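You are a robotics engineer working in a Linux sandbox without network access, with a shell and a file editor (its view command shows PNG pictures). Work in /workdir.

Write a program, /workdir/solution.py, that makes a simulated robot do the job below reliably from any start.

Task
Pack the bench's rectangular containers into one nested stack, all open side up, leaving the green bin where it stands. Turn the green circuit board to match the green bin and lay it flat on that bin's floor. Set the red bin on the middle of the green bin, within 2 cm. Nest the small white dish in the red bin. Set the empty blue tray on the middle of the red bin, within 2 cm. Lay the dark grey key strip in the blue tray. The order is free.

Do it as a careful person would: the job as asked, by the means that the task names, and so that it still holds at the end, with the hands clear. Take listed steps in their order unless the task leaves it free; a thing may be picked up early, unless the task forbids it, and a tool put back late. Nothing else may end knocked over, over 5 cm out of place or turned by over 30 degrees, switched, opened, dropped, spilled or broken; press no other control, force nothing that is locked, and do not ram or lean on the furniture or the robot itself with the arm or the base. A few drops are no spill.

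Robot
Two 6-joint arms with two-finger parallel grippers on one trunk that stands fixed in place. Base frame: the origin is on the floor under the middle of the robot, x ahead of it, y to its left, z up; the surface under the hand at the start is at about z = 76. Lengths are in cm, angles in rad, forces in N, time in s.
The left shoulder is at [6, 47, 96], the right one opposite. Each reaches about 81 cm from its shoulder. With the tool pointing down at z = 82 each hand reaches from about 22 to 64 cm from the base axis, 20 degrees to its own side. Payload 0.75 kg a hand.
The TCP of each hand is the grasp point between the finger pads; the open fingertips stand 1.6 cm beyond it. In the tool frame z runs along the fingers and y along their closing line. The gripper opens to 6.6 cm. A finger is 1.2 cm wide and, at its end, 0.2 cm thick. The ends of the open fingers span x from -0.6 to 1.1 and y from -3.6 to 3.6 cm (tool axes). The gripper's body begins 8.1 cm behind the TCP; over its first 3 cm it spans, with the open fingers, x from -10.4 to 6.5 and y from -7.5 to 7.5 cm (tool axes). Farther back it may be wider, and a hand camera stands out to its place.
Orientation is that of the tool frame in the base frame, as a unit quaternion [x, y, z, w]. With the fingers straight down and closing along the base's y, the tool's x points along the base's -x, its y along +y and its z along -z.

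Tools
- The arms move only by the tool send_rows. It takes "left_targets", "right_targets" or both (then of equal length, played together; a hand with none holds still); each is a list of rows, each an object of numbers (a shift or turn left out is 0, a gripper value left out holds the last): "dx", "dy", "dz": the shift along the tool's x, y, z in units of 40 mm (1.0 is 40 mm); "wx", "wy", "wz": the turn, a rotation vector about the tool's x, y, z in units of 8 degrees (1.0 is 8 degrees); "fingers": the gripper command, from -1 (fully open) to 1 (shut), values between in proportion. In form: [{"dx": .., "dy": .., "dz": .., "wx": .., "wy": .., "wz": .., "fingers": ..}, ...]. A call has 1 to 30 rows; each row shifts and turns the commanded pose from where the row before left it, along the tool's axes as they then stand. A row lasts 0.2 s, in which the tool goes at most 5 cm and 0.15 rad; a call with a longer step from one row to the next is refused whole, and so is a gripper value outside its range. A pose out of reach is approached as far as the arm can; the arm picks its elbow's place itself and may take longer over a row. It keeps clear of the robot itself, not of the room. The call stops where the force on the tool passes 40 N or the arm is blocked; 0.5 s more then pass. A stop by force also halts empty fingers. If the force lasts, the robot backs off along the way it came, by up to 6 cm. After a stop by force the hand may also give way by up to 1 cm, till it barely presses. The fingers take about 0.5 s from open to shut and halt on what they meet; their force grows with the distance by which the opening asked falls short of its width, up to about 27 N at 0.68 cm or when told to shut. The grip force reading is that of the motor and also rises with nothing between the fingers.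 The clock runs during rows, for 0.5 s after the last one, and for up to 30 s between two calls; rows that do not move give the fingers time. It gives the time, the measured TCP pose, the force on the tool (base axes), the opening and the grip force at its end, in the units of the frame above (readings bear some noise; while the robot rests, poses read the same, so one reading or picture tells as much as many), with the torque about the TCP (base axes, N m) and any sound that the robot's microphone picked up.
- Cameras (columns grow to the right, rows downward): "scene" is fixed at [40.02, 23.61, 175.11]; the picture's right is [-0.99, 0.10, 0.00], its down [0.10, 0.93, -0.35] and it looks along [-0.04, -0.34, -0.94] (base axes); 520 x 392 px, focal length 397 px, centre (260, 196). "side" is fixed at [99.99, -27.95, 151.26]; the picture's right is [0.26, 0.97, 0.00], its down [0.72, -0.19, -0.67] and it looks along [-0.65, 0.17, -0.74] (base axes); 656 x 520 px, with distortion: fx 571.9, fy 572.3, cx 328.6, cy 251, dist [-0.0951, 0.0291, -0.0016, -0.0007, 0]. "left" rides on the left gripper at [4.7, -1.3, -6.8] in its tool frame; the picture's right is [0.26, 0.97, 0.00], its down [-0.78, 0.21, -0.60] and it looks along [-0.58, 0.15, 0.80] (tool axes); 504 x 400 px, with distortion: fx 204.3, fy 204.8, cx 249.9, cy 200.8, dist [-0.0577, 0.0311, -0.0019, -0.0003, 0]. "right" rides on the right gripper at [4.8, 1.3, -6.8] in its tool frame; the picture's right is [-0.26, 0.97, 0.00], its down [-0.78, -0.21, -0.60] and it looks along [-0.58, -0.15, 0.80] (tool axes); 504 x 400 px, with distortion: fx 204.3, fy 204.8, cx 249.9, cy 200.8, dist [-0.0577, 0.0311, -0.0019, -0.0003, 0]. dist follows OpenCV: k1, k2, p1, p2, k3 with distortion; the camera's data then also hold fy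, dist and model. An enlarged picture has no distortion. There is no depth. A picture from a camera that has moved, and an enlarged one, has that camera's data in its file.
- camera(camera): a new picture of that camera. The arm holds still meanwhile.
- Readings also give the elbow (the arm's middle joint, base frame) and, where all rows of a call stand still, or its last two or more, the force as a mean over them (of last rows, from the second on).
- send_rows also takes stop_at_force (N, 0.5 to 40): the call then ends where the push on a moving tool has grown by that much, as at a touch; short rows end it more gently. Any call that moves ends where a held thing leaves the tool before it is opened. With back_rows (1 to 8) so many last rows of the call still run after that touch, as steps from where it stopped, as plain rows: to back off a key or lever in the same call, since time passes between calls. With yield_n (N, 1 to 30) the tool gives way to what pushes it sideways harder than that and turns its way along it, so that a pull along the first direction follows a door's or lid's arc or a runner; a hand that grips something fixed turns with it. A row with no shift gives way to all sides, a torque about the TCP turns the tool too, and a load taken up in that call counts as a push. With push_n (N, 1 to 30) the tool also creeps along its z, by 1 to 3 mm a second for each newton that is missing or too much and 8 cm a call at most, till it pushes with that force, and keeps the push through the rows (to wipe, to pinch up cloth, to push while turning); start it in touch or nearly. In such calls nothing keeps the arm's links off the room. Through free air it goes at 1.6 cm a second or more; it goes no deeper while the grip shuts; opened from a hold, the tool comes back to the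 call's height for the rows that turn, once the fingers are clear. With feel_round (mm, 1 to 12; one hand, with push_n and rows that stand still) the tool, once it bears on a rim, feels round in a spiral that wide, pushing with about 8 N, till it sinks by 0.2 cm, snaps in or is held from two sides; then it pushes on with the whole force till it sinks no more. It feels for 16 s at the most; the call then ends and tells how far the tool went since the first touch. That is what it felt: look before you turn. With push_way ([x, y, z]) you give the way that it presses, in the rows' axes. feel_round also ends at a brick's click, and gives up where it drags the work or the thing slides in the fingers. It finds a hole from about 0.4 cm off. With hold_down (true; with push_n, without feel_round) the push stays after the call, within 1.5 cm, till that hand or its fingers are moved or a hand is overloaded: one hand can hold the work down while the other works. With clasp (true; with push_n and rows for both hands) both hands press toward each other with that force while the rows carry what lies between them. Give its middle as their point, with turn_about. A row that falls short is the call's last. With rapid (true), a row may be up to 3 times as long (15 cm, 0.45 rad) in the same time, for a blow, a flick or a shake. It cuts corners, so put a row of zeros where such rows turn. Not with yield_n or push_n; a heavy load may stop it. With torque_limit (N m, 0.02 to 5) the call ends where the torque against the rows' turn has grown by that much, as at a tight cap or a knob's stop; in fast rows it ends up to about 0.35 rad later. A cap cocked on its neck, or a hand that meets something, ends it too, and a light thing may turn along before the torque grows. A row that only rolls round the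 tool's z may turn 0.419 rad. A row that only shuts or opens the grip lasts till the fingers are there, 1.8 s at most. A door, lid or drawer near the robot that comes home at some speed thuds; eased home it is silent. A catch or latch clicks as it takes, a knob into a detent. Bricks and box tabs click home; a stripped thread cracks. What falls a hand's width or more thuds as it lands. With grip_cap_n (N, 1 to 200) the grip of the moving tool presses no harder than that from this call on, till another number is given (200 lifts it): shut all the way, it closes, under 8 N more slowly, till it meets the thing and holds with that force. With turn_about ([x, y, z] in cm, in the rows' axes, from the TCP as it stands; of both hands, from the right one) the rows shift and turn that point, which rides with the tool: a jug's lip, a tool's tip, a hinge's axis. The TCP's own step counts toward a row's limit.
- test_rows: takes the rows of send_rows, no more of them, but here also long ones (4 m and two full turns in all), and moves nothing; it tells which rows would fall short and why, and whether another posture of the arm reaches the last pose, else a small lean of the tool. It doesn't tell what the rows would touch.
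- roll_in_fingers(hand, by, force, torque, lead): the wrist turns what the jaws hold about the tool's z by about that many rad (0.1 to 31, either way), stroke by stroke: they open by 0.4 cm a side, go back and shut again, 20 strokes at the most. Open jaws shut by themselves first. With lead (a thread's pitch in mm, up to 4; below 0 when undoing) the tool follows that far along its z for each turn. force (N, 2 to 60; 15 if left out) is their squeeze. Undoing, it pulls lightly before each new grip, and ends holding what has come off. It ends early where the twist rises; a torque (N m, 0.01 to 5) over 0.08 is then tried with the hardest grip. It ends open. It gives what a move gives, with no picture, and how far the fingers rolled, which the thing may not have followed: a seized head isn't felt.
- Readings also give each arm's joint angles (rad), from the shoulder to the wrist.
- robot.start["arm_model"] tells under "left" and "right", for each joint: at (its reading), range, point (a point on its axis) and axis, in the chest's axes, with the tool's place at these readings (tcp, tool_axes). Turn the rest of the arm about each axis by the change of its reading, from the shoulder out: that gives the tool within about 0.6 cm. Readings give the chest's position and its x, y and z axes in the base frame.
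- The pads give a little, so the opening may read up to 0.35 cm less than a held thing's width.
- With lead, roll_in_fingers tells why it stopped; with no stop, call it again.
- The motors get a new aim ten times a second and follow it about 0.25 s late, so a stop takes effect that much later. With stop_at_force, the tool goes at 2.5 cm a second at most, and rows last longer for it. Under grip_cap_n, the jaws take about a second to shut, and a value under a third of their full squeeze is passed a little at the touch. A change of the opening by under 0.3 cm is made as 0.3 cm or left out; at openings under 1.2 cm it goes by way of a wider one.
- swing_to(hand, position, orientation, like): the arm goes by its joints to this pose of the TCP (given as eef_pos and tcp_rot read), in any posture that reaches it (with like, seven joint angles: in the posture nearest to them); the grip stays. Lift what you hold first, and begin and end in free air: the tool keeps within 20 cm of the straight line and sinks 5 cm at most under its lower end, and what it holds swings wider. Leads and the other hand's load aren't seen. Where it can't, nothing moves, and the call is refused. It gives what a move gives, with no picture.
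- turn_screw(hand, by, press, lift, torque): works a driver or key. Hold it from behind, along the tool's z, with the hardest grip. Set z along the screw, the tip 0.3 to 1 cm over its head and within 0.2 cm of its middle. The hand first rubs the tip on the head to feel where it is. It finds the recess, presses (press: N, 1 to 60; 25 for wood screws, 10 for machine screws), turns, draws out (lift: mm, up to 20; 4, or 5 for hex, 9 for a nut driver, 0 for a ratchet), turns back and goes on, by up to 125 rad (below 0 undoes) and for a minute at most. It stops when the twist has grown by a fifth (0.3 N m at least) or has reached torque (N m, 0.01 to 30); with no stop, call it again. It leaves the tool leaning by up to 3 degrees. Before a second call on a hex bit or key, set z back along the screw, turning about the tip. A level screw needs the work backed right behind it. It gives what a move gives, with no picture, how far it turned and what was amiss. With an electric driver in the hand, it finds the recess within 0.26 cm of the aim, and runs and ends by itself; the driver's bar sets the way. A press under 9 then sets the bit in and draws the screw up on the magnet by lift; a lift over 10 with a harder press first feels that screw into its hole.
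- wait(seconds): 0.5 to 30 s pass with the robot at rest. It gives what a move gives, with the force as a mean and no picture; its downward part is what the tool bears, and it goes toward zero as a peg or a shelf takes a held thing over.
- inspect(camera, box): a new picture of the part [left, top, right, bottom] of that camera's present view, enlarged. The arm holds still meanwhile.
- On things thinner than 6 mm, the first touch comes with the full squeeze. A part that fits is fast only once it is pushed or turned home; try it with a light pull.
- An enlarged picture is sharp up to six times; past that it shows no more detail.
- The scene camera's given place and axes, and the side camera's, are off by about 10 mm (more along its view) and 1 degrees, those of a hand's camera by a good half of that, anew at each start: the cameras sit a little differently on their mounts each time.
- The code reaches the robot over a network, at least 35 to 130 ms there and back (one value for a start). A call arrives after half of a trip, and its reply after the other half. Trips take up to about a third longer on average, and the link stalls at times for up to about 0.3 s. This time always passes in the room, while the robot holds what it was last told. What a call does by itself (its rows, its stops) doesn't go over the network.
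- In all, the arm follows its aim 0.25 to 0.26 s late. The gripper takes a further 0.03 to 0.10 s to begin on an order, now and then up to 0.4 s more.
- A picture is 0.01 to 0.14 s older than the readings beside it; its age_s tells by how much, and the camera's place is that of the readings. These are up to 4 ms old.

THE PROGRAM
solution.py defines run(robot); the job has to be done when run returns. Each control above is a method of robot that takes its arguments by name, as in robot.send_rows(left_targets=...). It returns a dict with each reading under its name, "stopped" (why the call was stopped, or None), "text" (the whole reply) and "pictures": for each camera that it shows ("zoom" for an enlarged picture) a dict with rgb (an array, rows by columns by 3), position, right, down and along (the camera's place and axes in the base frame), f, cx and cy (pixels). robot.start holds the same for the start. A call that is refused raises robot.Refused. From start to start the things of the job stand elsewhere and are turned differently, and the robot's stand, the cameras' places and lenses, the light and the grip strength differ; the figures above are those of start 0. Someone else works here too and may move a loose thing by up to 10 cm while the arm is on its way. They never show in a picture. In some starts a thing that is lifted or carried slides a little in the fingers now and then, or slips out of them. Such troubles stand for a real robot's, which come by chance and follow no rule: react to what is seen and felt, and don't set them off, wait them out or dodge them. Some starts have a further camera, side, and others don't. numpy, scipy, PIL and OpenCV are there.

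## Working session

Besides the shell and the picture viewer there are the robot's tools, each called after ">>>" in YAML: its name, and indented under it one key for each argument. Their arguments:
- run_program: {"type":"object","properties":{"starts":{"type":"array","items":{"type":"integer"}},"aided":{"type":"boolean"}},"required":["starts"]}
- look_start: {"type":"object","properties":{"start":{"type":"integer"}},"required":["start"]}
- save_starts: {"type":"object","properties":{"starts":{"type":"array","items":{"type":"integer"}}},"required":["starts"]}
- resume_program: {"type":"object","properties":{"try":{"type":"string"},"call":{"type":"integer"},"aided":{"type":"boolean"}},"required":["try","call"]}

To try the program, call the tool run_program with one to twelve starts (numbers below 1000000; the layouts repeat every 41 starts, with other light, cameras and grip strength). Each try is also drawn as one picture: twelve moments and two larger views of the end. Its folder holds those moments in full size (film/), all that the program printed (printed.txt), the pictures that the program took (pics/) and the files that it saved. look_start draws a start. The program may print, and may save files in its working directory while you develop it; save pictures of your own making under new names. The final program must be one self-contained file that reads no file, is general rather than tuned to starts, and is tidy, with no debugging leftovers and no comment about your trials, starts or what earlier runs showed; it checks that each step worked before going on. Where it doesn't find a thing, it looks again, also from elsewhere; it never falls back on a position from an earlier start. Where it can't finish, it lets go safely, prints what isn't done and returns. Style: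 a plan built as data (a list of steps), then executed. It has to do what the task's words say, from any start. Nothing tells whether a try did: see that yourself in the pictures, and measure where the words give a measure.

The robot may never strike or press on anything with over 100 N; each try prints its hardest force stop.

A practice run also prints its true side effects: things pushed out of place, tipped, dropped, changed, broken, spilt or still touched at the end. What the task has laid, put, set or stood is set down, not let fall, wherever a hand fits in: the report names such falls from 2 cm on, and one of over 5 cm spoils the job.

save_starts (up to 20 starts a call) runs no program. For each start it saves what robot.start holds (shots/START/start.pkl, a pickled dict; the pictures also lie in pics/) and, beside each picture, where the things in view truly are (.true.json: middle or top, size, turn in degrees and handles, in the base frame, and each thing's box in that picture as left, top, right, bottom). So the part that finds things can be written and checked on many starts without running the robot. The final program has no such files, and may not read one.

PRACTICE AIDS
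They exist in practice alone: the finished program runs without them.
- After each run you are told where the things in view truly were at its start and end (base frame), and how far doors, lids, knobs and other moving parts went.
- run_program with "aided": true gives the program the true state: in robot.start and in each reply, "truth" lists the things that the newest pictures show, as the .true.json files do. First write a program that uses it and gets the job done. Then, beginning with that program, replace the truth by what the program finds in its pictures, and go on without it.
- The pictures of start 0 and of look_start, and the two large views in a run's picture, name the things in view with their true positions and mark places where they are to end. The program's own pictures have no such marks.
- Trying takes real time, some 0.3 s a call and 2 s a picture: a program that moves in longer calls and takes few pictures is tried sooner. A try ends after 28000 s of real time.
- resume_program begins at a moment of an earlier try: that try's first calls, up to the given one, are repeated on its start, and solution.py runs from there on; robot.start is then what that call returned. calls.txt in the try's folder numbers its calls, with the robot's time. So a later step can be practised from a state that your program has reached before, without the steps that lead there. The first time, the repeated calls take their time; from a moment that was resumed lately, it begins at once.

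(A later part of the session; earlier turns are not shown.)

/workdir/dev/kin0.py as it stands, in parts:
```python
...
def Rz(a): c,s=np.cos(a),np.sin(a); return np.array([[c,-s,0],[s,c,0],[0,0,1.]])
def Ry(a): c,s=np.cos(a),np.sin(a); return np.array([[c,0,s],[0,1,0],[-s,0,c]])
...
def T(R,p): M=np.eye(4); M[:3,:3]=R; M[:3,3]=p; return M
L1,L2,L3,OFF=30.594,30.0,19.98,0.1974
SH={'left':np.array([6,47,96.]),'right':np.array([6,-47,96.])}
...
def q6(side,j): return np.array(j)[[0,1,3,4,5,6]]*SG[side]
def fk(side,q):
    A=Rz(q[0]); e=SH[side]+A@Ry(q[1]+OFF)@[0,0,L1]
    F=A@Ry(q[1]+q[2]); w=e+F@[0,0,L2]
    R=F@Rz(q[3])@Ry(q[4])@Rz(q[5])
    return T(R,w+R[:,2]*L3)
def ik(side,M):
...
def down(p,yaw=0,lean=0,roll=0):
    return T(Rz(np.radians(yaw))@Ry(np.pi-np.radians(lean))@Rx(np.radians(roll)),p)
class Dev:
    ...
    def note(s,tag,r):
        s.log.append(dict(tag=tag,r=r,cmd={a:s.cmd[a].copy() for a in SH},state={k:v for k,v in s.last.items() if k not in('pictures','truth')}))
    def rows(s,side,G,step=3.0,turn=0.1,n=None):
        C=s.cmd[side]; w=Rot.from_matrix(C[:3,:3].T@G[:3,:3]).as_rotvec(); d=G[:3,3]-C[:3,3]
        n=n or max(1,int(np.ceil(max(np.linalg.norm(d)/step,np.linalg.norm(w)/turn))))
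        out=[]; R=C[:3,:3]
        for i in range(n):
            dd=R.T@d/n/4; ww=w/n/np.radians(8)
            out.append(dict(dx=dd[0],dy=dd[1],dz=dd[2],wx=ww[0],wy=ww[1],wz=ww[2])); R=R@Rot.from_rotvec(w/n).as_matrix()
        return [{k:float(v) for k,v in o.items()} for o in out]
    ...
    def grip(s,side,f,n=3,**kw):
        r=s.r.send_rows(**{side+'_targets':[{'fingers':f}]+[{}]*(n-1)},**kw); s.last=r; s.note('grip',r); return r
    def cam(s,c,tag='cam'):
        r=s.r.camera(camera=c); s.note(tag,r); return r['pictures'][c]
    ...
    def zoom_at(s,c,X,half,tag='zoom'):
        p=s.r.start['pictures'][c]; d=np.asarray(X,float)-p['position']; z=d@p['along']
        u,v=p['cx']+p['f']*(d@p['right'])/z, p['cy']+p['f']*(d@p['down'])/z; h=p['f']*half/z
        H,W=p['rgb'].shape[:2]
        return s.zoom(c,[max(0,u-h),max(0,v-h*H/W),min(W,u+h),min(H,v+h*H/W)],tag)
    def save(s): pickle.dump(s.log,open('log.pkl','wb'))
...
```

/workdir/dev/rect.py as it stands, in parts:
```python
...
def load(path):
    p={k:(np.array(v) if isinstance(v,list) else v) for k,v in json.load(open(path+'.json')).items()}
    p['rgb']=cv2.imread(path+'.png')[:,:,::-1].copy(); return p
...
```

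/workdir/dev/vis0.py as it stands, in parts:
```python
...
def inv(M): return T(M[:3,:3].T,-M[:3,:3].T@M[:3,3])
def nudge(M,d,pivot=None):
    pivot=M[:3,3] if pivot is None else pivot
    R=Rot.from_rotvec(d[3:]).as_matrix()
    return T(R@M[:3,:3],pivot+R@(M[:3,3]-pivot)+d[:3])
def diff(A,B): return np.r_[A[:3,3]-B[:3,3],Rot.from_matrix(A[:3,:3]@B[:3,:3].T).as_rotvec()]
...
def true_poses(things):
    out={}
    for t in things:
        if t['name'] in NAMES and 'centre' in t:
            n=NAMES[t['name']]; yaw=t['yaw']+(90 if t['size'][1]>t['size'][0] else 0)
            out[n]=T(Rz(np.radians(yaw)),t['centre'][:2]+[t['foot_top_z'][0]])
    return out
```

View /workdir/viz/a.png

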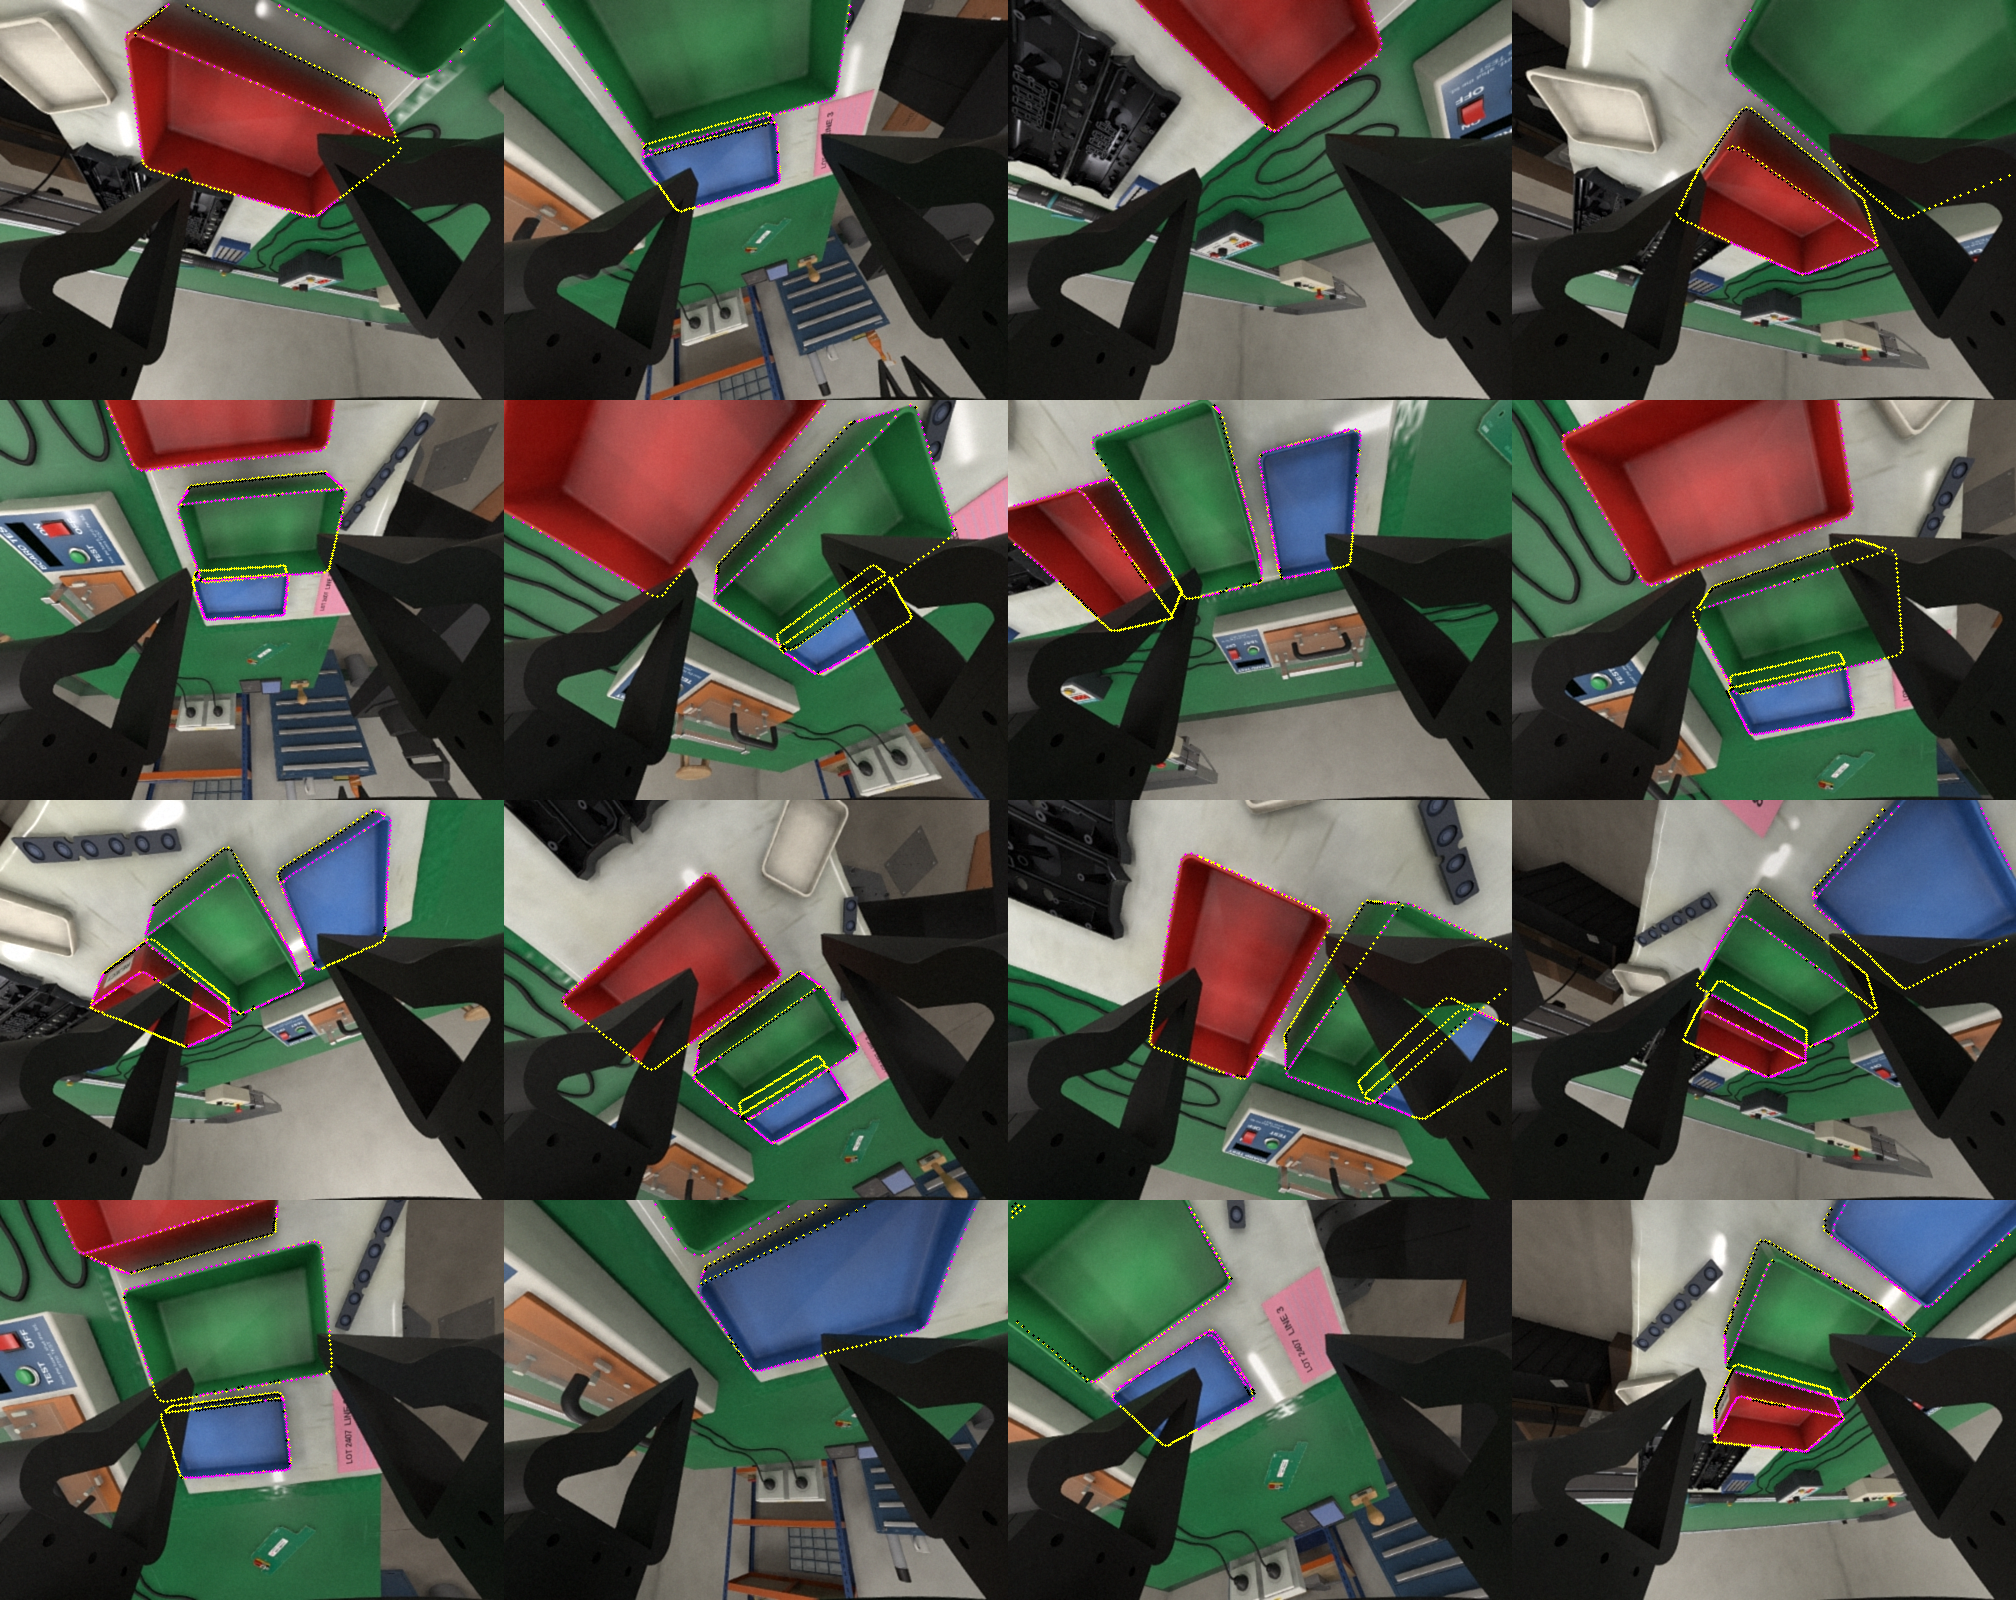

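```bash
cd /workdir; cat > dev/t_model.py <<'E'
import sys; sys.path[:0]=['/workdir/dev','/workdir']
from vis0 import *; from kin0 import *
from scipy.optimize import least_squares
np.set_printoptions(precision=2,suppress=True,linewidth=200)
D=pickle.load(open(sys.argv[1]+'/err.pkl','rb'))
def grav(side,q):
    # gravity torque (unit) on each joint for a mass at the hand and at the forearm
    out=[]
    def pts(q):
        M=fk(side,q); A=Rz(q[0]); e=SH[side]+A@Ry(q[1]+OFF)@[0,0,L1]; w=M[:3,3]-L3*M[:3,2]
        return 0.8*(e[2]+96)/2+0.9*(e[2]+w[2])/2+0.9*(M[2,3]-12*M[2,2]-1.0*M[2,0])
    return np.array([(pts(q+1e-4*e)-pts(q))/1e-4 for e in np.eye(6)])*0.0981
for side in SH:
  S=[d for d in D if d['side']==side and d['n']>40]
  if not S: continue
  for d in S: d['g']=grav(side,d['q']); d['mount']=inv(d['tool'])@d['read']; d['W']=np.linalg.cholesky(np.linalg.inv(d['C']*.3+np.diag(np.r_[[.02]*3,[.001]*3]**2))).T
  def pred(x,d,use):
    q=d['q']+x[:6]
    if 'g' in use: q=q-x[12:18]*d['g']
    if 'b' in use: q=q+x[18:24]*np.clip((d['qc']-d['q']+[0,.024,.005,0,0,0])/[.004,.02,.008,.006,.006,.006],-1,1)
    if 's' in use: q=q+x[24:30]*(d['q']-[.5,.5,1.2,0,1.3,0])
    M=fk(side,q)@inv(fk(side,d['q']))@d['tool']@d['mount']@T(Rot.from_rotvec(x[9:12]).as_matrix(),x[6:9])
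    if 'w' in use: M=nudge(M,x[30:36],np.array([50,-20,80.]))
    return M
  sig=np.r_[[.05]*6,[.5]*3,[.012]*3,[.02]*6,[.01]*6,[.02]*6,[.5]*3,[.01]*3]
  for use in ['','w','g','b','s','gb','gw','gbw','gbsw']:
    f=lambda x:np.concatenate([d['W']@diff(pred(x,d,use),d['cam']) for d in S]+[x/sig])
    r=least_squares(f,np.zeros(36),loss='soft_l1'); x=r.x
    res=np.array([diff(pred(x,d,use)@inv(d['mount']),d['cam']@inv(d['mount'])) for d in S])*[1,1,1,57.3,57.3,57.3]
    print(side,use,'cost %.1f'%r.cost,'res',np.median(np.abs(res),0)*1.48)
    print('   off',np.degrees(x[:6]),'mount',x[6:9],np.degrees(x[9:12]),'g',np.degrees(x[12:18]),'b',np.degrees(x[18:24]),'s',x[24:30]*100,'w',x[30:33],np.degrees(x[33:]))
E
python3 dev/t_model.py runs/005_start0
```

```text
right  cost 269.0 res [0.14 0.15 0.1  0.18 0.47 0.19]
   off [-0.11  1.13 -1.9  -0.65  2.42 -3.07] mount [-0.11  0.76 -0.69] [ 0.11  0.05 -0.08] g [0. 0. 0. 0. 0. 0.] b [0. 0. 0. 0. 0. 0.] s [0. 0. 0. 0. 0. 0.] w [0. 0. 0.] [0. 0. 0.]
right w cost 114.1 res [0.05 0.04 0.08 0.2  0.25 0.12]
   off [ 0.11 -0.25  0.07 -0.58  1.89 -2.62] mount [-0.14  0.65 -0.79] [-0.08  0.12 -0.08] g [-0.  0. -0.  0.  0. -0.] b [-0. -0.  0. -0.  0.  0.] s [-0. -0. -0. -0.  0.  0.] w [ 0.71  0.12 -0.25] [-0.17  0.29  0.15]
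right g cost 239.2 res [0.12 0.15 0.07 0.22 0.4  0.12]
   off [-0.12  2.15 -2.07 -0.65  2.2  -3.13] mount [-0.11  0.87 -0.91] [ 0.2  -0.   -0.01] g [-0.   -0.09  0.06 -1.09 -0.96  1.16] b [0. 0. 0. 0. 0. 0.] s [0. 0. 0. 0. 0. 0.] w [0. 0. 0.] [0. 0. 0.]
right b cost 242.4 res [0.14 0.13 0.1  0.18 0.34 0.14]
   off [-0.12  1.24 -2.1  -0.64  2.56 -3.01] mount [-0.1   0.74 -0.74] [ 0.14  0.08 -0.05] g [ 0. -0. -0. -0. -0. -0.] b [-0.08  0.05  0.14  0.06  0.11 -0.2 ] s [0. 0. 0. 0. 0. 0.] w [0. 0. 0.] [0. 0. 0.]
right s cost 196.3 res [0.07 0.05 0.08 0.2  0.4  0.2 ]
   off [-0.1   1.53 -2.1  -0.67  2.28 -3.14] mount [-0.15  0.84 -0.95] [0.06 0.03 0.08] g [ 0. -0. -0. -0. -0.  0.] b [ 0.  0. -0.  0. -0.  0.] s [-1.25 -0.28  0.99  0.66  0.98 -0.19] w [0. 0. 0.] [0. 0. 0.]
right gb cost 224.6 res [0.12 0.15 0.09 0.18 0.36 0.11]
   off [-0.11  2.18 -2.57 -0.63  2.46 -3.05] mount [-0.11  0.77 -0.85] [ 0.16  0.03 -0.04] g [-0.   -0.09  0.12 -0.8  -0.8   0.04] b [-0.1   0.04  0.1  -0.04  0.06 -0.17] s [0. 0. 0. 0. 0. 0.] w [0. 0. 0.] [0. 0. 0.]
right gw cost 109.2 res [0.05 0.03 0.07 0.18 0.28 0.1 ]
   off [ 0.11 -0.16 -0.11 -0.6   1.88 -2.65] mount [-0.14  0.7  -0.86] [-0.06  0.09 -0.05] g [-0.   -0.02  0.05 -0.19 -0.57  0.19] b [-0. -0.  0.  0. -0.  0.] s [-0. -0. -0.  0. -0. -0.] w [ 0.69  0.11 -0.39] [-0.18  0.35  0.15]
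right gbw cost 104.6 res [0.05 0.03 0.07 0.18 0.28 0.1 ]
   off [ 0.11 -0.22 -0.12 -0.59  1.97 -2.65] mount [-0.13  0.69 -0.86] [-0.04  0.08 -0.04] g [-0.   -0.01  0.03 -0.3  -0.43 -0.09] b [-0.02  0.    0.04 -0.02  0.06 -0.06] s [-0.  0.  0.  0.  0. -0.] w [ 0.68  0.1  -0.38] [-0.18  0.33  0.16]
right gbsw cost 103.5 res [0.06 0.03 0.06 0.19 0.31 0.09]
   off [ 0.14 -0.54  0.27 -0.6   2.04 -2.62] mount [-0.14  0.68 -0.86] [-0.    0.08 -0.06] g [-0.    0.01 -0.04 -1.02 -0.56 -0.05] b [-0.02  0.01  0.05 -0.02  0.07 -0.06] s [ 0.16 -0.16 -0.23 -0.95 -0.27  0.01] w [ 0.76  0.12 -0.46] [-0.16  0.31  0.15]
```

```bash
cd /workdir; cat > solution.py <<'E'
import sys; sys.path.insert(0,'/workdir/dev')
from kin0 import *
from vis0 import true_poses
def look_at(eye,target,spin=0):
    z=np.array(target,float)-eye; z/=np.linalg.norm(z); y=np.cross(z,[0,0,-1.]); y/=np.linalg.norm(y)
    return T(np.c_[np.cross(y,z),y,z],eye)
def run(robot):
    D=Dev(robot); tp=true_poses(robot.start['truth']); rng=np.random.default_rng(1)
    def jmove(a,q,still=0,tag='jm'):
        q0=ik(a,D.cmd[a]); n=max(2,int(np.abs(q-q0).max()/0.05)); rows=[]; C=D.cmd[a]
        for i in range(1,n+1):
            G=fk(a,q0+(q-q0)*i/n); rows+=D.rows(a,G,step=4.9,turn=.149); D.cmd[a]=G
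        rows+=[{}]*still
        while rows:
            r=robot.send_rows(**{a+'_targets':rows[:30]}); rows=rows[30:]
            if r['stopped']: print('STOP',r['stopped'])
        D.last=r; D.note(tag+a,r)
    jmove('left',ik('left',down([30,40,106],-20))); jmove('right',ik('right',down([28,-58,108],-20)))
    D.cam('scene','scene')
    c=(tp['green'][:3,3]+tp['dish'][:3,3])/2
    D.zoom_at('scene',c+[0,3,0],28,'scenezoom')
    for n in ['board','dish','strip']:
        if n in tp: D.zoom_at('scene',tp[n][:3,3],11,'zoom'+n)
    for a in ['right','left']:
        for i in range(26):
            while True:
                if a=='right': G=down([rng.uniform(30,60),rng.uniform(-42,-5),rng.uniform(90,100)],rng.uniform(-60,100),rng.uniform(-15,30),rng.uniform(-10,10))
                else: G=down([rng.uniform(35,58),rng.uniform(0,28),rng.uniform(87,98)],rng.uniform(-120,60),rng.uniform(-15,30),rng.uniform(-10,10))
                q=ik(a,G)
                if q is not None and q[2]>0.85 and q[4]<2.0: break
            jmove(a,q,tag='big')
            if i<6:
                if i>2: D.grip(a,[0,0,0,-.3,.3,.7][i])
                D.cam(a,'survey')
                if i==5: D.grip(a,-1)
            q=q+rng.choice([-1,1],6)*[.03,.07,.05,.05,.05,.05]
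            jmove(a,q,tag='small')
            r=robot.send_rows(**{a+'_targets':[{}]*3}); D.last=r; D.note('still'+a,r)
        jmove(a,ik(a,down([28,-58,108],-20) if a=='right' else down([30,40,106],-20)))
    D.save()
E
```

```text
(no output)
```

>>> run_program:
  starts: [1,2,3,4,5,11]
  aided: true

```text
start 1: the program ran to its end; ended at 411 s after 199 calls; force stops 0; side effects: none; picture: runs/006_start1/film.png
truly, at the start (base frame, cm): circuit board middle [36.5, 6.0, 75.8], turned 22.0 degrees; green tested bin top [50.8, -24.7, 76.2], turned -99.0 degrees; red reject bin middle [47.8, -44.4, 79.0], turned -90.0 degrees; green tested bin middle [50.8, -24.7, 79.0], turned -99.0 degrees; screw dish middle [30.9, -40.4, 76.9], turned 159.0 degrees; red reject bin top [47.8, -44.4, 76.2], turned -90.0 degrees; key strip tray middle [51.5, -9.8, 77.1], turned -92.0 degrees; silicone key strip middle [31.6, -23.0, 76.4], turned 145.0 degrees; key strip tray top [51.5, -9.8, 76.2], turned -92.0 degrees; lot card middle [31.6, -10.0, 76.1], turned -90.0 degrees; panel housing middle [31.9, -64.9, 77.5], turned -90.0 degrees; panel housing middle [38.9, -64.9, 77.5], turned -90.0 degrees; panel housing middle [46.0, -65.2, 77.5], turned -90.0 degrees; inspection stamp middle [35.0, 33.5, 79.2], turned 0.0 degrees
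truly, at the end (base frame, cm): circuit board middle [36.5, 6.0, 75.8], turned 22.0 degrees; green tested bin top [50.8, -24.7, 76.2], turned -99.0 degrees; red reject bin middle [47.8, -44.4, 79.0], turned -90.0 degrees; green tested bin middle [50.8, -24.7, 79.0], turned -99.0 degrees; screw dish middle [30.9, -40.4, 76.9], turned 159.0 degrees; red reject bin top [47.8, -44.4, 76.2], turned -90.0 degrees; key strip tray middle [51.5, -9.8, 77.1], turned -92.0 degrees; silicone key strip middle [31.6, -23.0, 76.4], turned 145.0 degrees; key strip tray top [51.5, -9.8, 76.2], turned -92.0 degrees; inspection stamp middle [35.0, 33.5, 79.2], turned 0.0 degrees; panel housing middle [31.9, -64.9, 77.5], turned -90.0 degrees; panel housing middle [38.9, -64.9, 77.5], turned -90.0 degrees; ink pad middle [48.5, 34.2, 76.1], turned -90.0 degrees; panel housing middle [46.0, -65.2, 77.5], turned -90.0 degrees; tester mains plug middle [64.5, 38.8, 81.9], turned 0.0 degrees; screwdriver bit middle [36.6, -87.8, 77.1], turned to -0.0 degrees (shut 0.0, open 360.0)
truly, parts that move: screwdriver bit turns from 0 (shut) to 360 (open) degrees: -0 at the start, -0 to -0 on the way, -0 at the end; tester power switch turns from -12 (shut) to 12 (open) degrees: -12 at the start, -12 to -12 on the way, -12 at the end; test button slides from 0 (shut) to 4 (open) mm: -0 at the start, -0 to -0 on the way, -0 at the end; tester lid turns from 0 (shut) to 100 (open) degrees: -0 at the start, -0 to -0 on the way, -0 at the end; counter reset button slides from 0 (shut) to 4 (open) mm: -0 at the start, -0 to -0 on the way, -0 at the end

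start 2: the program ran to its end; ended at 409 s after 198 calls; force stops 0; side effects: none; picture: runs/006_start2/film.png
truly, at the start (base frame, cm): circuit board middle [49.1, 14.1, 75.8], turned 172.0 degrees; green tested bin top [58.0, -17.0, 76.2], turned -90.0 degrees; red reject bin middle [60.3, -29.3, 79.0], turned -90.0 degrees; green tested bin middle [58.0, -17.0, 79.0], turned -90.0 degrees; screw dish middle [43.0, -27.1, 76.9], turned 4.0 degrees; red reject bin top [60.3, -29.3, 76.2], turned -90.0 degrees; key strip tray middle [53.7, -4.4, 77.1], turned -92.0 degrees; silicone key strip middle [40.2, -14.3, 76.4], turned 84.0 degrees; key strip tray top [53.7, -4.4, 76.2], turned -92.0 degrees; lot card middle [41.6, 0.0, 76.1], turned -90.0 degrees; panel housing middle [41.9, -54.9, 77.5], turned -90.0 degrees; panel housing middle [48.9, -54.9, 77.5], turned -90.0 degrees; panel housing middle [56.0, -55.2, 77.5], turned -90.0 degrees; screw shaker plate middle [64.6, -65.0, 77.0], turned -90.0 degrees
truly, at the end (base frame, cm): circuit board middle [49.1, 14.1, 75.8], turned 172.0 degrees; green tested bin top [58.0, -17.0, 76.2], turned -90.0 degrees; red reject bin middle [60.3, -29.3, 79.0], turned -90.0 degrees; green tested bin middle [58.0, -17.0, 79.0], turned -90.0 degrees; screw dish middle [43.0, -27.1, 76.9], turned 4.0 degrees; red reject bin top [60.3, -29.3, 76.2], turned -90.0 degrees; key strip tray middle [53.7, -4.4, 77.1], turned -92.0 degrees; silicone key strip middle [40.2, -14.3, 76.4], turned 84.0 degrees; key strip tray top [53.7, -4.4, 76.2], turned -92.0 degrees; inspection stamp middle [45.0, 43.5, 79.2], turned 0.0 degrees; panel housing middle [41.9, -54.9, 77.5], turned -90.0 degrees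; panel housing middle [48.9, -54.9, 77.5], turned -90.0 degrees; ink pad middle [58.5, 44.2, 76.1], turned -90.0 degrees; screwdriver bit middle [46.6, -77.8, 77.1], turned to -0.0 degrees (shut 0.0, open 360.0); panel housing middle [56.0, -55.2, 77.5], turned -90.0 degrees; torque ring middle [49.9, -77.8, 77.1], turned to -0.0 degrees (shut -90.0, open 90.0)
truly, parts that move: screwdriver bit turns from 0 (shut) to 360 (open) degrees: -0 at the start, -0 to -0 on the way, -0 at the end; torque ring turns from -90 (shut) to 90 (open) degrees: -0 at the start, -0 to -0 on the way, -0 at the end; tester power switch turns from -12 (shut) to 12 (open) degrees: -12 at the start, -12 to -12 on the way, -12 at the end; test button slides from 0 (shut) to 4 (open) mm: -0 at the start, -0 to -0 on the way, -0 at the end; tester lid turns from 0 (shut) to 100 (open) degrees: -0 at the start, -0 to -0 on the way, -0 at the end; screwdriver trigger turns from 0 (shut) to 9 (open) degrees: -0 at the start, -0 to -0 on the way, -0 at the end

start 3: the program ran to its end; ended at 409 s after 198 calls; force stops 0; side effects: none; picture: runs/006_start3/film.png
truly, at the start (base frame, cm): circuit board middle [49.1, 16.6, 75.8], turned 120.0 degrees; green tested bin top [52.3, -26.8, 76.2], turned -2.0 degrees; red reject bin middle [50.5, -44.0, 79.0], turned -90.0 degrees; green tested bin middle [52.3, -26.8, 79.0], turned -2.0 degrees; screw dish middle [31.1, -45.2, 76.9], turned 107.0 degrees; red reject bin top [50.5, -44.0, 76.2], turned -90.0 degrees; key strip tray middle [53.3, -10.5, 77.1], turned -92.0 degrees; silicone key strip middle [30.4, -28.5, 76.4], turned -128.0 degrees; key strip tray top [53.3, -10.5, 76.2], turned -92.0 degrees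; inspection stamp middle [35.0, 33.5, 79.2], turned 0.0 degrees; ink pad middle [48.5, 34.2, 76.1], turned -90.0 degrees; tester mains plug middle [64.5, 38.8, 81.9], turned 0.0 degrees; panel housing middle [38.9, -64.9, 77.5], turned -90.0 degrees; panel housing middle [31.9, -64.9, 77.5], turned -90.0 degrees; panel housing middle [46.0, -65.2, 77.5], turned -90.0 degrees; supply mains plug middle [74.5, 38.8, 81.9], turned 0.0 degrees
truly, at the end (base frame, cm): circuit board middle [49.1, 16.6, 75.8], turned 120.0 degrees; green tested bin top [52.3, -26.8, 76.2], turned -2.0 degrees; red reject bin middle [50.5, -44.0, 79.0], turned -90.0 degrees; green tested bin middle [52.3, -26.8, 79.0], turned -2.0 degrees; screw dish middle [31.1, -45.2, 76.9], turned 107.0 degrees; red reject bin top [50.5, -44.0, 76.2], turned -90.0 degrees; key strip tray middle [53.3, -10.5, 77.1], turned -92.0 degrees; silicone key strip middle [30.4, -28.5, 76.4], turned -128.0 degrees; key strip tray top [53.3, -10.5, 76.2], turned -92.0 degrees; inspection stamp middle [35.0, 33.5, 79.2], turned 0.0 degrees; panel housing middle [31.9, -64.9, 77.5], turned -90.0 degrees; panel housing middle [38.9, -64.9, 77.5], turned -90.0 degrees; ink pad middle [48.5, 34.2, 76.1], turned -90.0 degrees; panel housing middle [46.0, -65.2, 77.5], turned -90.0 degrees; tester mains plug middle [64.5, 38.8, 81.9], turned 0.0 degrees; screwdriver bit middle [36.6, -87.8, 77.1], turned to -0.0 degrees (shut 0.0, open 360.0)
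truly, parts that move: screwdriver bit turns from 0 (shut) to 360 (open) degrees: -0 at the start, -0 to -0 on the way, -0 at the end; tester power switch turns from -12 (shut) to 12 (open) degrees: -12 at the start, -12 to -12 on the way, -12 at the end; test button slides from 0 (shut) to 4 (open) mm: -0 at the start, -0 to -0 on the way, -0 at the end; tester lid turns from 0 (shut) to 100 (open) degrees: -0 at the start, -0 to -0 on the way, -0 at the end; counter reset button slides from 0 (shut) to 4 (open) mm: -0 at the start, -0 to -0 on the way, -0 at the end

start 4: the program ran to its end; ended at 405 s after 198 calls; force stops 0; side effects: none; picture: runs/006_start4/film.png
truly, at the start (base frame, cm): circuit board middle [53.3, 0.7, 75.8], turned -105.0 degrees; green tested bin top [41.0, -33.8, 76.2], turned 84.0 degrees; red reject bin middle [45.9, -47.2, 79.0], turned -90.0 degrees; green tested bin middle [41.0, -33.8, 79.0], turned 84.0 degrees; screw dish middle [30.2, -47.8, 76.9], turned 46.0 degrees; red reject bin top [45.9, -47.2, 76.2], turned -90.0 degrees; key strip tray middle [44.0, -16.4, 77.1], turned -92.0 degrees; silicone key strip middle [23.8, -34.1, 76.4], turned -99.0 degrees; key strip tray top [44.0, -16.4, 76.2], turned -92.0 degrees; tester mains plug middle [59.5, 33.8, 81.9], turned 0.0 degrees; ink pad middle [43.5, 29.2, 76.1], turned -90.0 degrees; inspection stamp middle [30.0, 28.5, 79.2], turned 0.0 degrees; supply mains plug middle [69.5, 33.8, 81.9], turned 0.0 degrees; lot card middle [26.6, -15.0, 76.1], turned -90.0 degrees; panel housing middle [33.9, -69.9, 77.5], turned -90.0 degrees; panel housing middle [26.9, -69.9, 77.5], turned -90.0 degrees
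truly, at the end (base frame, cm): circuit board middle [53.3, 0.7, 75.8], turned -105.0 degrees; green tested bin top [41.0, -33.8, 76.2], turned 84.0 degrees; red reject bin middle [45.9, -47.2, 79.0], turned -90.0 degrees; green tested bin middle [41.0, -33.8, 79.0], turned 84.0 degrees; screw dish middle [30.2, -47.8, 76.9], turned 46.0 degrees; red reject bin top [45.9, -47.2, 76.2], turned -90.0 degrees; key strip tray middle [44.0, -16.4, 77.1], turned -92.0 degrees; silicone key strip middle [23.8, -34.1, 76.4], turned -99.0 degrees; key strip tray top [44.0, -16.4, 76.2], turned -92.0 degrees; inspection stamp middle [30.0, 28.5, 79.2], turned 0.0 degrees; panel housing middle [26.9, -69.9, 77.5], turned -90.0 degrees; ink pad middle [43.5, 29.2, 76.1], turned -90.0 degrees; panel housing middle [33.9, -69.9, 77.5], turned -90.0 degrees; panel housing middle [41.0, -70.2, 77.5], turned -90.0 degrees; tester mains plug middle [59.5, 33.8, 81.9], turned 0.0 degrees; screw shaker plate middle [49.6, -80.0, 77.0], turned -90.0 degrees
truly, parts that move: test button slides from 0 (shut) to 4 (open) mm: -0 at the start, -0 to -0 on the way, -0 at the end; tester power switch turns from -12 (shut) to 12 (open) degrees: -12 at the start, -12 to -12 on the way, -12 at the end; tester lid turns from 0 (shut) to 100 (open) degrees: -0 at the start, -0 to -0 on the way, -0 at the end

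start 5: the program ran to its end; ended at 407 s after 198 calls; force stops 0; side effects: none; picture: runs/006_start5/film.png
truly, at the start (base frame, cm): circuit board middle [45.6, 19.0, 75.8], turned -159.0 degrees; green tested bin top [55.8, -20.7, 76.2], turned -90.0 degrees; red reject bin middle [53.6, -37.0, 79.0], turned -90.0 degrees; green tested bin middle [55.8, -20.7, 79.0], turned -90.0 degrees; screw dish middle [37.7, -37.3, 76.9], turned -32.0 degrees; red reject bin top [53.6, -37.0, 76.2], turned -90.0 degrees; key strip tray middle [54.1, -2.5, 77.1], turned -92.0 degrees; silicone key strip middle [37.4, -26.1, 76.4], turned 10.0 degrees; key strip tray top [54.1, -2.5, 76.2], turned -92.0 degrees; lot card middle [36.6, -5.0, 76.1], turned -90.0 degrees; panel housing middle [36.9, -59.9, 77.5], turned -90.0 degrees; panel housing middle [43.9, -59.9, 77.5], turned -90.0 degrees; panel housing middle [51.0, -60.2, 77.5], turned -90.0 degrees
truly, at the end (base frame, cm): circuit board middle [45.6, 19.0, 75.8], turned -159.0 degrees; green tested bin top [55.8, -20.7, 76.2], turned -90.0 degrees; red reject bin middle [53.6, -37.0, 79.0], turned -90.0 degrees; green tested bin middle [55.8, -20.7, 79.0], turned -90.0 degrees; screw dish middle [37.7, -37.3, 76.9], turned -32.0 degrees; red reject bin top [53.6, -37.0, 76.2], turned -90.0 degrees; key strip tray middle [54.1, -2.5, 77.1], turned -92.0 degrees; silicone key strip middle [37.4, -26.1, 76.4], turned 10.0 degrees; key strip tray top [54.1, -2.5, 76.2], turned -92.0 degrees; inspection stamp middle [40.0, 38.5, 79.2], turned 0.0 degrees; panel housing middle [36.9, -59.9, 77.5], turned -90.0 degrees; panel housing middle [43.9, -59.9, 77.5], turned -90.0 degrees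; ink pad middle [53.5, 39.2, 76.1], turned -90.0 degrees; panel housing middle [51.0, -60.2, 77.5], turned -90.0 degrees; screwdriver bit middle [41.6, -82.8, 77.1], turned to -0.0 degrees (shut 0.0, open 360.0); torque ring middle [44.9, -82.8, 77.1], turned to -0.0 degrees (shut -90.0, open 90.0)
truly, parts that move: screwdriver bit turns from 0 (shut) to 360 (open) degrees: -0 at the start, -0 to -0 on the way, -0 at the end; torque ring turns from -90 (shut) to 90 (open) degrees: -0 at the start, -0 to -0 on the way, -0 at the end; tester power switch turns from -12 (shut) to 12 (open) degrees: -12 at the start, -12 to -12 on the way, -12 at the end; test button slides from 0 (shut) to 4 (open) mm: -0 at the start, -0 to -0 on the way, -0 at the end; tester lid turns from 0 (shut) to 100 (open) degrees: -0 at the start, -0 to -0 on the way, -0 at the end

start 11: the program ran to its end; ended at 406 s after 198 calls; force stops 0; side effects: none; picture: runs/006_start11/film.png
truly, at the start (base frame, cm): circuit board middle [58.1, 14.3, 75.8], turned -35.0 degrees; green tested bin top [51.0, -20.0, 76.2], turned 93.0 degrees; red reject bin middle [56.0, -34.6, 79.0], turned -90.0 degrees; green tested bin middle [51.0, -20.0, 79.0], turned 93.0 degrees; screw dish middle [41.6, -34.3, 76.9], turned 96.0 degrees; red reject bin top [56.0, -34.6, 76.2], turned -90.0 degrees; key strip tray middle [49.5, -2.4, 77.1], turned -92.0 degrees; silicone key strip middle [34.4, -19.8, 76.4], turned 64.0 degrees; key strip tray top [49.5, -2.4, 76.2], turned -92.0 degrees; lot card middle [36.6, -5.0, 76.1], turned -90.0 degrees; inspection stamp middle [40.0, 38.5, 79.2], turned 0.0 degrees
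truly, at the end (base frame, cm): circuit board middle [58.1, 14.3, 75.8], turned -35.0 degrees; green tested bin top [51.0, -20.0, 76.2], turned 93.0 degrees; red reject bin middle [56.0, -34.6, 79.0], turned -90.0 degrees; green tested bin middle [51.0, -20.0, 79.0], turned 93.0 degrees; screw dish middle [41.6, -34.3, 76.9], turned 96.0 degrees; red reject bin top [56.0, -34.6, 76.2], turned -90.0 degrees; key strip tray middle [49.5, -2.4, 77.1], turned -92.0 degrees; silicone key strip middle [34.4, -19.8, 76.4], turned 64.0 degrees; key strip tray top [49.5, -2.4, 76.2], turned -92.0 degrees; inspection stamp middle [40.0, 38.5, 79.2], turned 0.0 degrees; panel housing middle [36.9, -59.9, 77.5], turned -90.0 degrees; panel housing middle [43.9, -59.9, 77.5], turned -90.0 degrees; ink pad middle [53.5, 39.2, 76.1], turned -90.0 degrees; panel housing middle [51.0, -60.2, 77.5], turned -90.0 degrees; screwdriver bit middle [41.6, -82.8, 77.1], turned to -0.0 degrees (shut 0.0, open 360.0); torque ring middle [44.9, -82.8, 77.1], turned to 0.0 degrees (shut -90.0, open 90.0)
truly, parts that move: screwdriver bit turns from 0 (shut) to 360 (open) degrees: -0 at the start, -0 to -0 on the way, -0 at the end; torque ring turns from -90 (shut) to 90 (open) degrees: 0 at the start, 0 to 0 on the way, 0 at the end; tester power switch turns from -12 (shut) to 12 (open) degrees: -12 at the start, -12 to -12 on the way, -12 at the end; test button slides from 0 (shut) to 4 (open) mm: -0 at the start, -0 to -0 on the way, -0 at the end; tester lid turns from 0 (shut) to 100 (open) degrees: -0 at the start, -0 to -0 on the way, -0 at the end
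```

```bash
cd /workdir; ls runs; cat runs/*_start{1,2,3,4,5,11}/printed.txt | head -30
```

```text
004_start0
005_start0
006_start1
006_start11
006_start2
006_start3
006_start4
006_start5
```

```bash
cd /workdir; cat > dev/t_fric.py <<'E'
import sys,glob; sys.path[:0]=['/workdir/dev','/workdir']
from kin0 import *
np.set_printoptions(precision=1,suppress=True,linewidth=220)
def grav(q):
    a=np.sin(q[1]+OFF); b=np.sin(q[1]+q[2]); c=fk('right',q)[:3,2]@[np.cos(q[0]),np.sin(q[0]),0]
    return a,b,c
for run in sorted(glob.glob('/workdir/runs/006_*')):
    L=pickle.load(open(run+'/log.pkl','rb'))
    for a in SH:
        S=[]
        for i,e in enumerate(L):
            if e['tag']=='small'+a:
                q=q6(a,e['r'][a+'_joint angles']); q2=q6(a,L[i+1]['r'][a+'_joint angles']); qc=ik(a,e['cmd'][a]); dq=qc-ik(a,L[i-1]['cmd'][a])
                S.append(np.r_[np.sign(dq),(qc-q)*1e3,(qc-q2)*1e3,grav(q)])
        S=np.array(S); s=f'{run[-7:]} {a:5s}'
        for j in range(6):
            p=S[:,j]>0
            s+=' | '+' '.join(f'{np.median(S[k,12+j]):5.1f}~{S[k,12+j].std():.1f}({np.median(S[k,6+j]-S[k,12+j]):.0f})' for k in (p,~p))
        print(s)
        if run.endswith('start1') and a=='right':
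            for j in (1,2):
                for sg in (1,-1):
                    k=S[:,j]==sg; A=np.c_[S[k,18:21],np.ones(k.sum())]; x=np.linalg.lstsq(A,S[k,12+j],rcond=None)[0]; print(j,sg,x,(A@x-S[k,12+j]).std())
            print(S[:12,[0,1,2,3,4,5,12,13,14,15,16,17]],S[:12,18:]*100)
E
python3 dev/t_fric.py
```

```text
_start1 left  |  -0.7~2.5(2)  -2.7~2.2(0) |  12.0~2.4(2) -25.8~5.9(-2) |   7.1~5.8(2)  -9.2~6.2(-2) |  15.4~3.9(1)   9.7~7.2(-2) |   2.8~5.7(0)  -5.7~3.6(0) |  -2.0~3.7(0)  -7.2~5.2(0)
_start1 right |   4.3~3.6(0)   0.6~2.6(0) |   2.4~4.3(2) -32.1~10.5(-1) |  10.3~6.5(2)  -3.6~9.5(-2) |   6.2~3.9(2)   1.7~4.4(-1) |  -3.1~4.5(2)  -1.9~7.8(-1) |   4.6~3.2(1)   0.1~4.5(-1)
1 1 [ -7.6 -34.1 -14.8  36.8] 3.0438802956962556
1 -1 [-43.  -25.5   5.6  12.3] 5.45277984835914
2 1 [17.6 -9.2 -8.3 12.4] 4.802357351569549
2 -1 [ 16.9  28.    6.5 -40.5] 7.938236301913218
[[  1.   -1.   -1.    1.   -1.   -1.    1.  -36.4   0.3   2.5  -9.3  -2.7]
 [ -1.   -1.   -1.   -1.   -1.    1.   -0.8 -24.7  -9.6   2.4  -2.6   3.4]
 [ -1.   -1.    1.    1.    1.   -1.   -0.8 -25.1  10.3  -0.1   3.5   2.9]
 [  1.    1.    1.    1.    1.    1.    3.4   6.7   9.6  10.1  -0.1   3.5]
 [ -1.   -1.   -1.   -1.   -1.    1.   -4.7 -37.4   1.3   7.  -12.9   2.5]
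 [  1.   -1.   -1.    1.   -1.    1.    3.7 -51.9  20.4   3.3 -21.1   5.2]
 [ -1.    1.    1.   -1.    1.   -1.   -2.   -3.8  20.    0.4  -5.6  -2.3]
 [ -1.    1.    1.    1.   -1.   -1.    0.7   9.3   4.4   8.1   1.3  -0.7]
 [ -1.    1.   -1.    1.    1.    1.    4.2   2.7  -3.6  -1.3  -3.3   8.4]
 [ -1.   -1.    1.   -1.    1.    1.    0.6 -25.9  10.7   2.3  -3.1   8.7]
 [  1.    1.   -1.    1.    1.   -1.    3.9  -4.2   1.8   7.1  -6.2  -0.7]
 [  1.    1.    1.   -1.    1.    1.    4.5   2.1  11.3   3.1  -4.4  -0.7]] [[ 70.4 100.   12.9]
 [ 37.   96.8   3. ]
 [ 19.9  94.3  20.9]
 [ 41.8  95.2 -23.7]
 [ 54.2  99.7   2.8]
 [ 73.9  99.9  16.5]
 [ 65.2  98.4  -8.7]
 [  4.5  85.2   1.3]
 [ 47.9  92.6  18.8]
 [ 35.8  93.9  -0.9]
 [ 78.6  97.4 -15.3]
 [ 82.7  97.7 -20. ]]
start11 left  |   1.0~2.6(0)  -1.7~2.1(0) |  12.1~4.7(2) -23.1~6.0(0) |   6.6~7.1(2)  -6.0~7.5(-2) |   7.8~5.4(2)   5.6~8.1(0) |   3.7~5.0(2)  -8.3~4.3(-2) |  -0.2~5.8(0)  -5.5~4.2(0)
start11 right |   4.9~5.0(0)   2.0~3.9(-1) |   4.4~7.3(2) -29.7~10.4(-2) |   4.3~6.6(2)  -6.6~11.1(-2) |  -5.2~4.0(1)  -8.5~5.9(0) |   2.2~5.9(2)  -0.6~9.8(-2) |  10.6~5.3(0)   5.9~8.1(0)
_start2 left  |   1.8~1.9(0)  -2.6~2.4(0) |  12.1~4.2(2) -28.3~4.9(-1) |   7.9~3.5(2)  -5.7~6.0(-2) |   8.5~6.3(1)   9.5~7.2(-2) |   3.8~3.6(2)  -6.5~3.9(0) |  -2.2~3.2(0)  -4.9~5.4(0)
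_start2 right |   6.0~3.6(0)   1.6~3.0(-1) |   6.0~4.9(1) -30.2~8.7(-1) |   8.0~6.5(2)  -4.8~7.3(-2) |   6.3~3.7(1)   2.2~6.9(-2) |   1.9~3.9(1)  -2.3~6.7(0) |   3.6~4.1(1)   0.8~6.3(0)
_start3 left  |   4.2~1.8(0)  -1.1~3.0(0) |   1.8~2.9(2) -44.4~5.0(-2) |  15.4~3.4(2)  -2.2~7.3(-2) |  -8.7~2.9(1) -14.1~5.9(-2) |  -2.2~4.2(0)  -8.8~6.7(0) |   6.8~5.2(2)   2.3~3.4(0)
_start3 right |   4.5~3.1(1)   1.3~3.2(0) |   4.2~6.0(2) -32.1~8.2(-2) |   9.6~8.1(2)  -6.7~7.6(-1) |   9.7~3.2(2)   5.4~5.3(-2) |   1.4~4.6(1)  -5.6~6.0(-2) |   5.3~3.6(1)   0.1~3.5(-2)
_start4 left  |   5.0~3.4(0)  -0.5~2.2(0) |   0.4~5.6(2) -41.3~6.3(0) |  14.1~4.4(2)  -4.7~6.3(-2) | -14.1~3.7(1) -18.3~5.2(-2) |   0.4~7.1(1)  -7.2~5.5(-2) |  11.8~4.5(0)   4.4~4.0(0)
_start4 right |   5.2~2.2(0)   1.1~2.8(0) |   0.2~4.8(2) -37.6~8.3(-2) |  10.3~6.5(2)  -1.6~9.4(-2) |   7.8~3.9(1)  -0.2~3.5(-2) |  -2.0~4.3(1)  -3.9~7.6(-1) |   3.5~3.6(0)   1.5~3.6(-2)
_start5 left  |   0.7~2.1(1)  -2.7~1.7(0) |  13.6~3.7(2) -31.3~2.5(-2) |   6.5~5.1(2)  -5.4~5.5(-2) |  13.3~6.7(0)  10.9~9.1(-2) |   1.9~3.1(2)  -5.4~3.3(-2) |  -2.6~7.2(1)  -5.9~5.8(0)
_start5 right |   6.4~3.5(0)   0.6~2.9(-1) |   4.6~5.9(2) -31.2~8.1(-0) |   6.3~6.6(2)  -5.7~8.0(-2) |   3.2~3.7(2)   0.1~7.5(-2) |   2.7~5.4(2)  -1.7~5.7(0) |   6.5~2.3(0)   1.1~7.5(0)
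```

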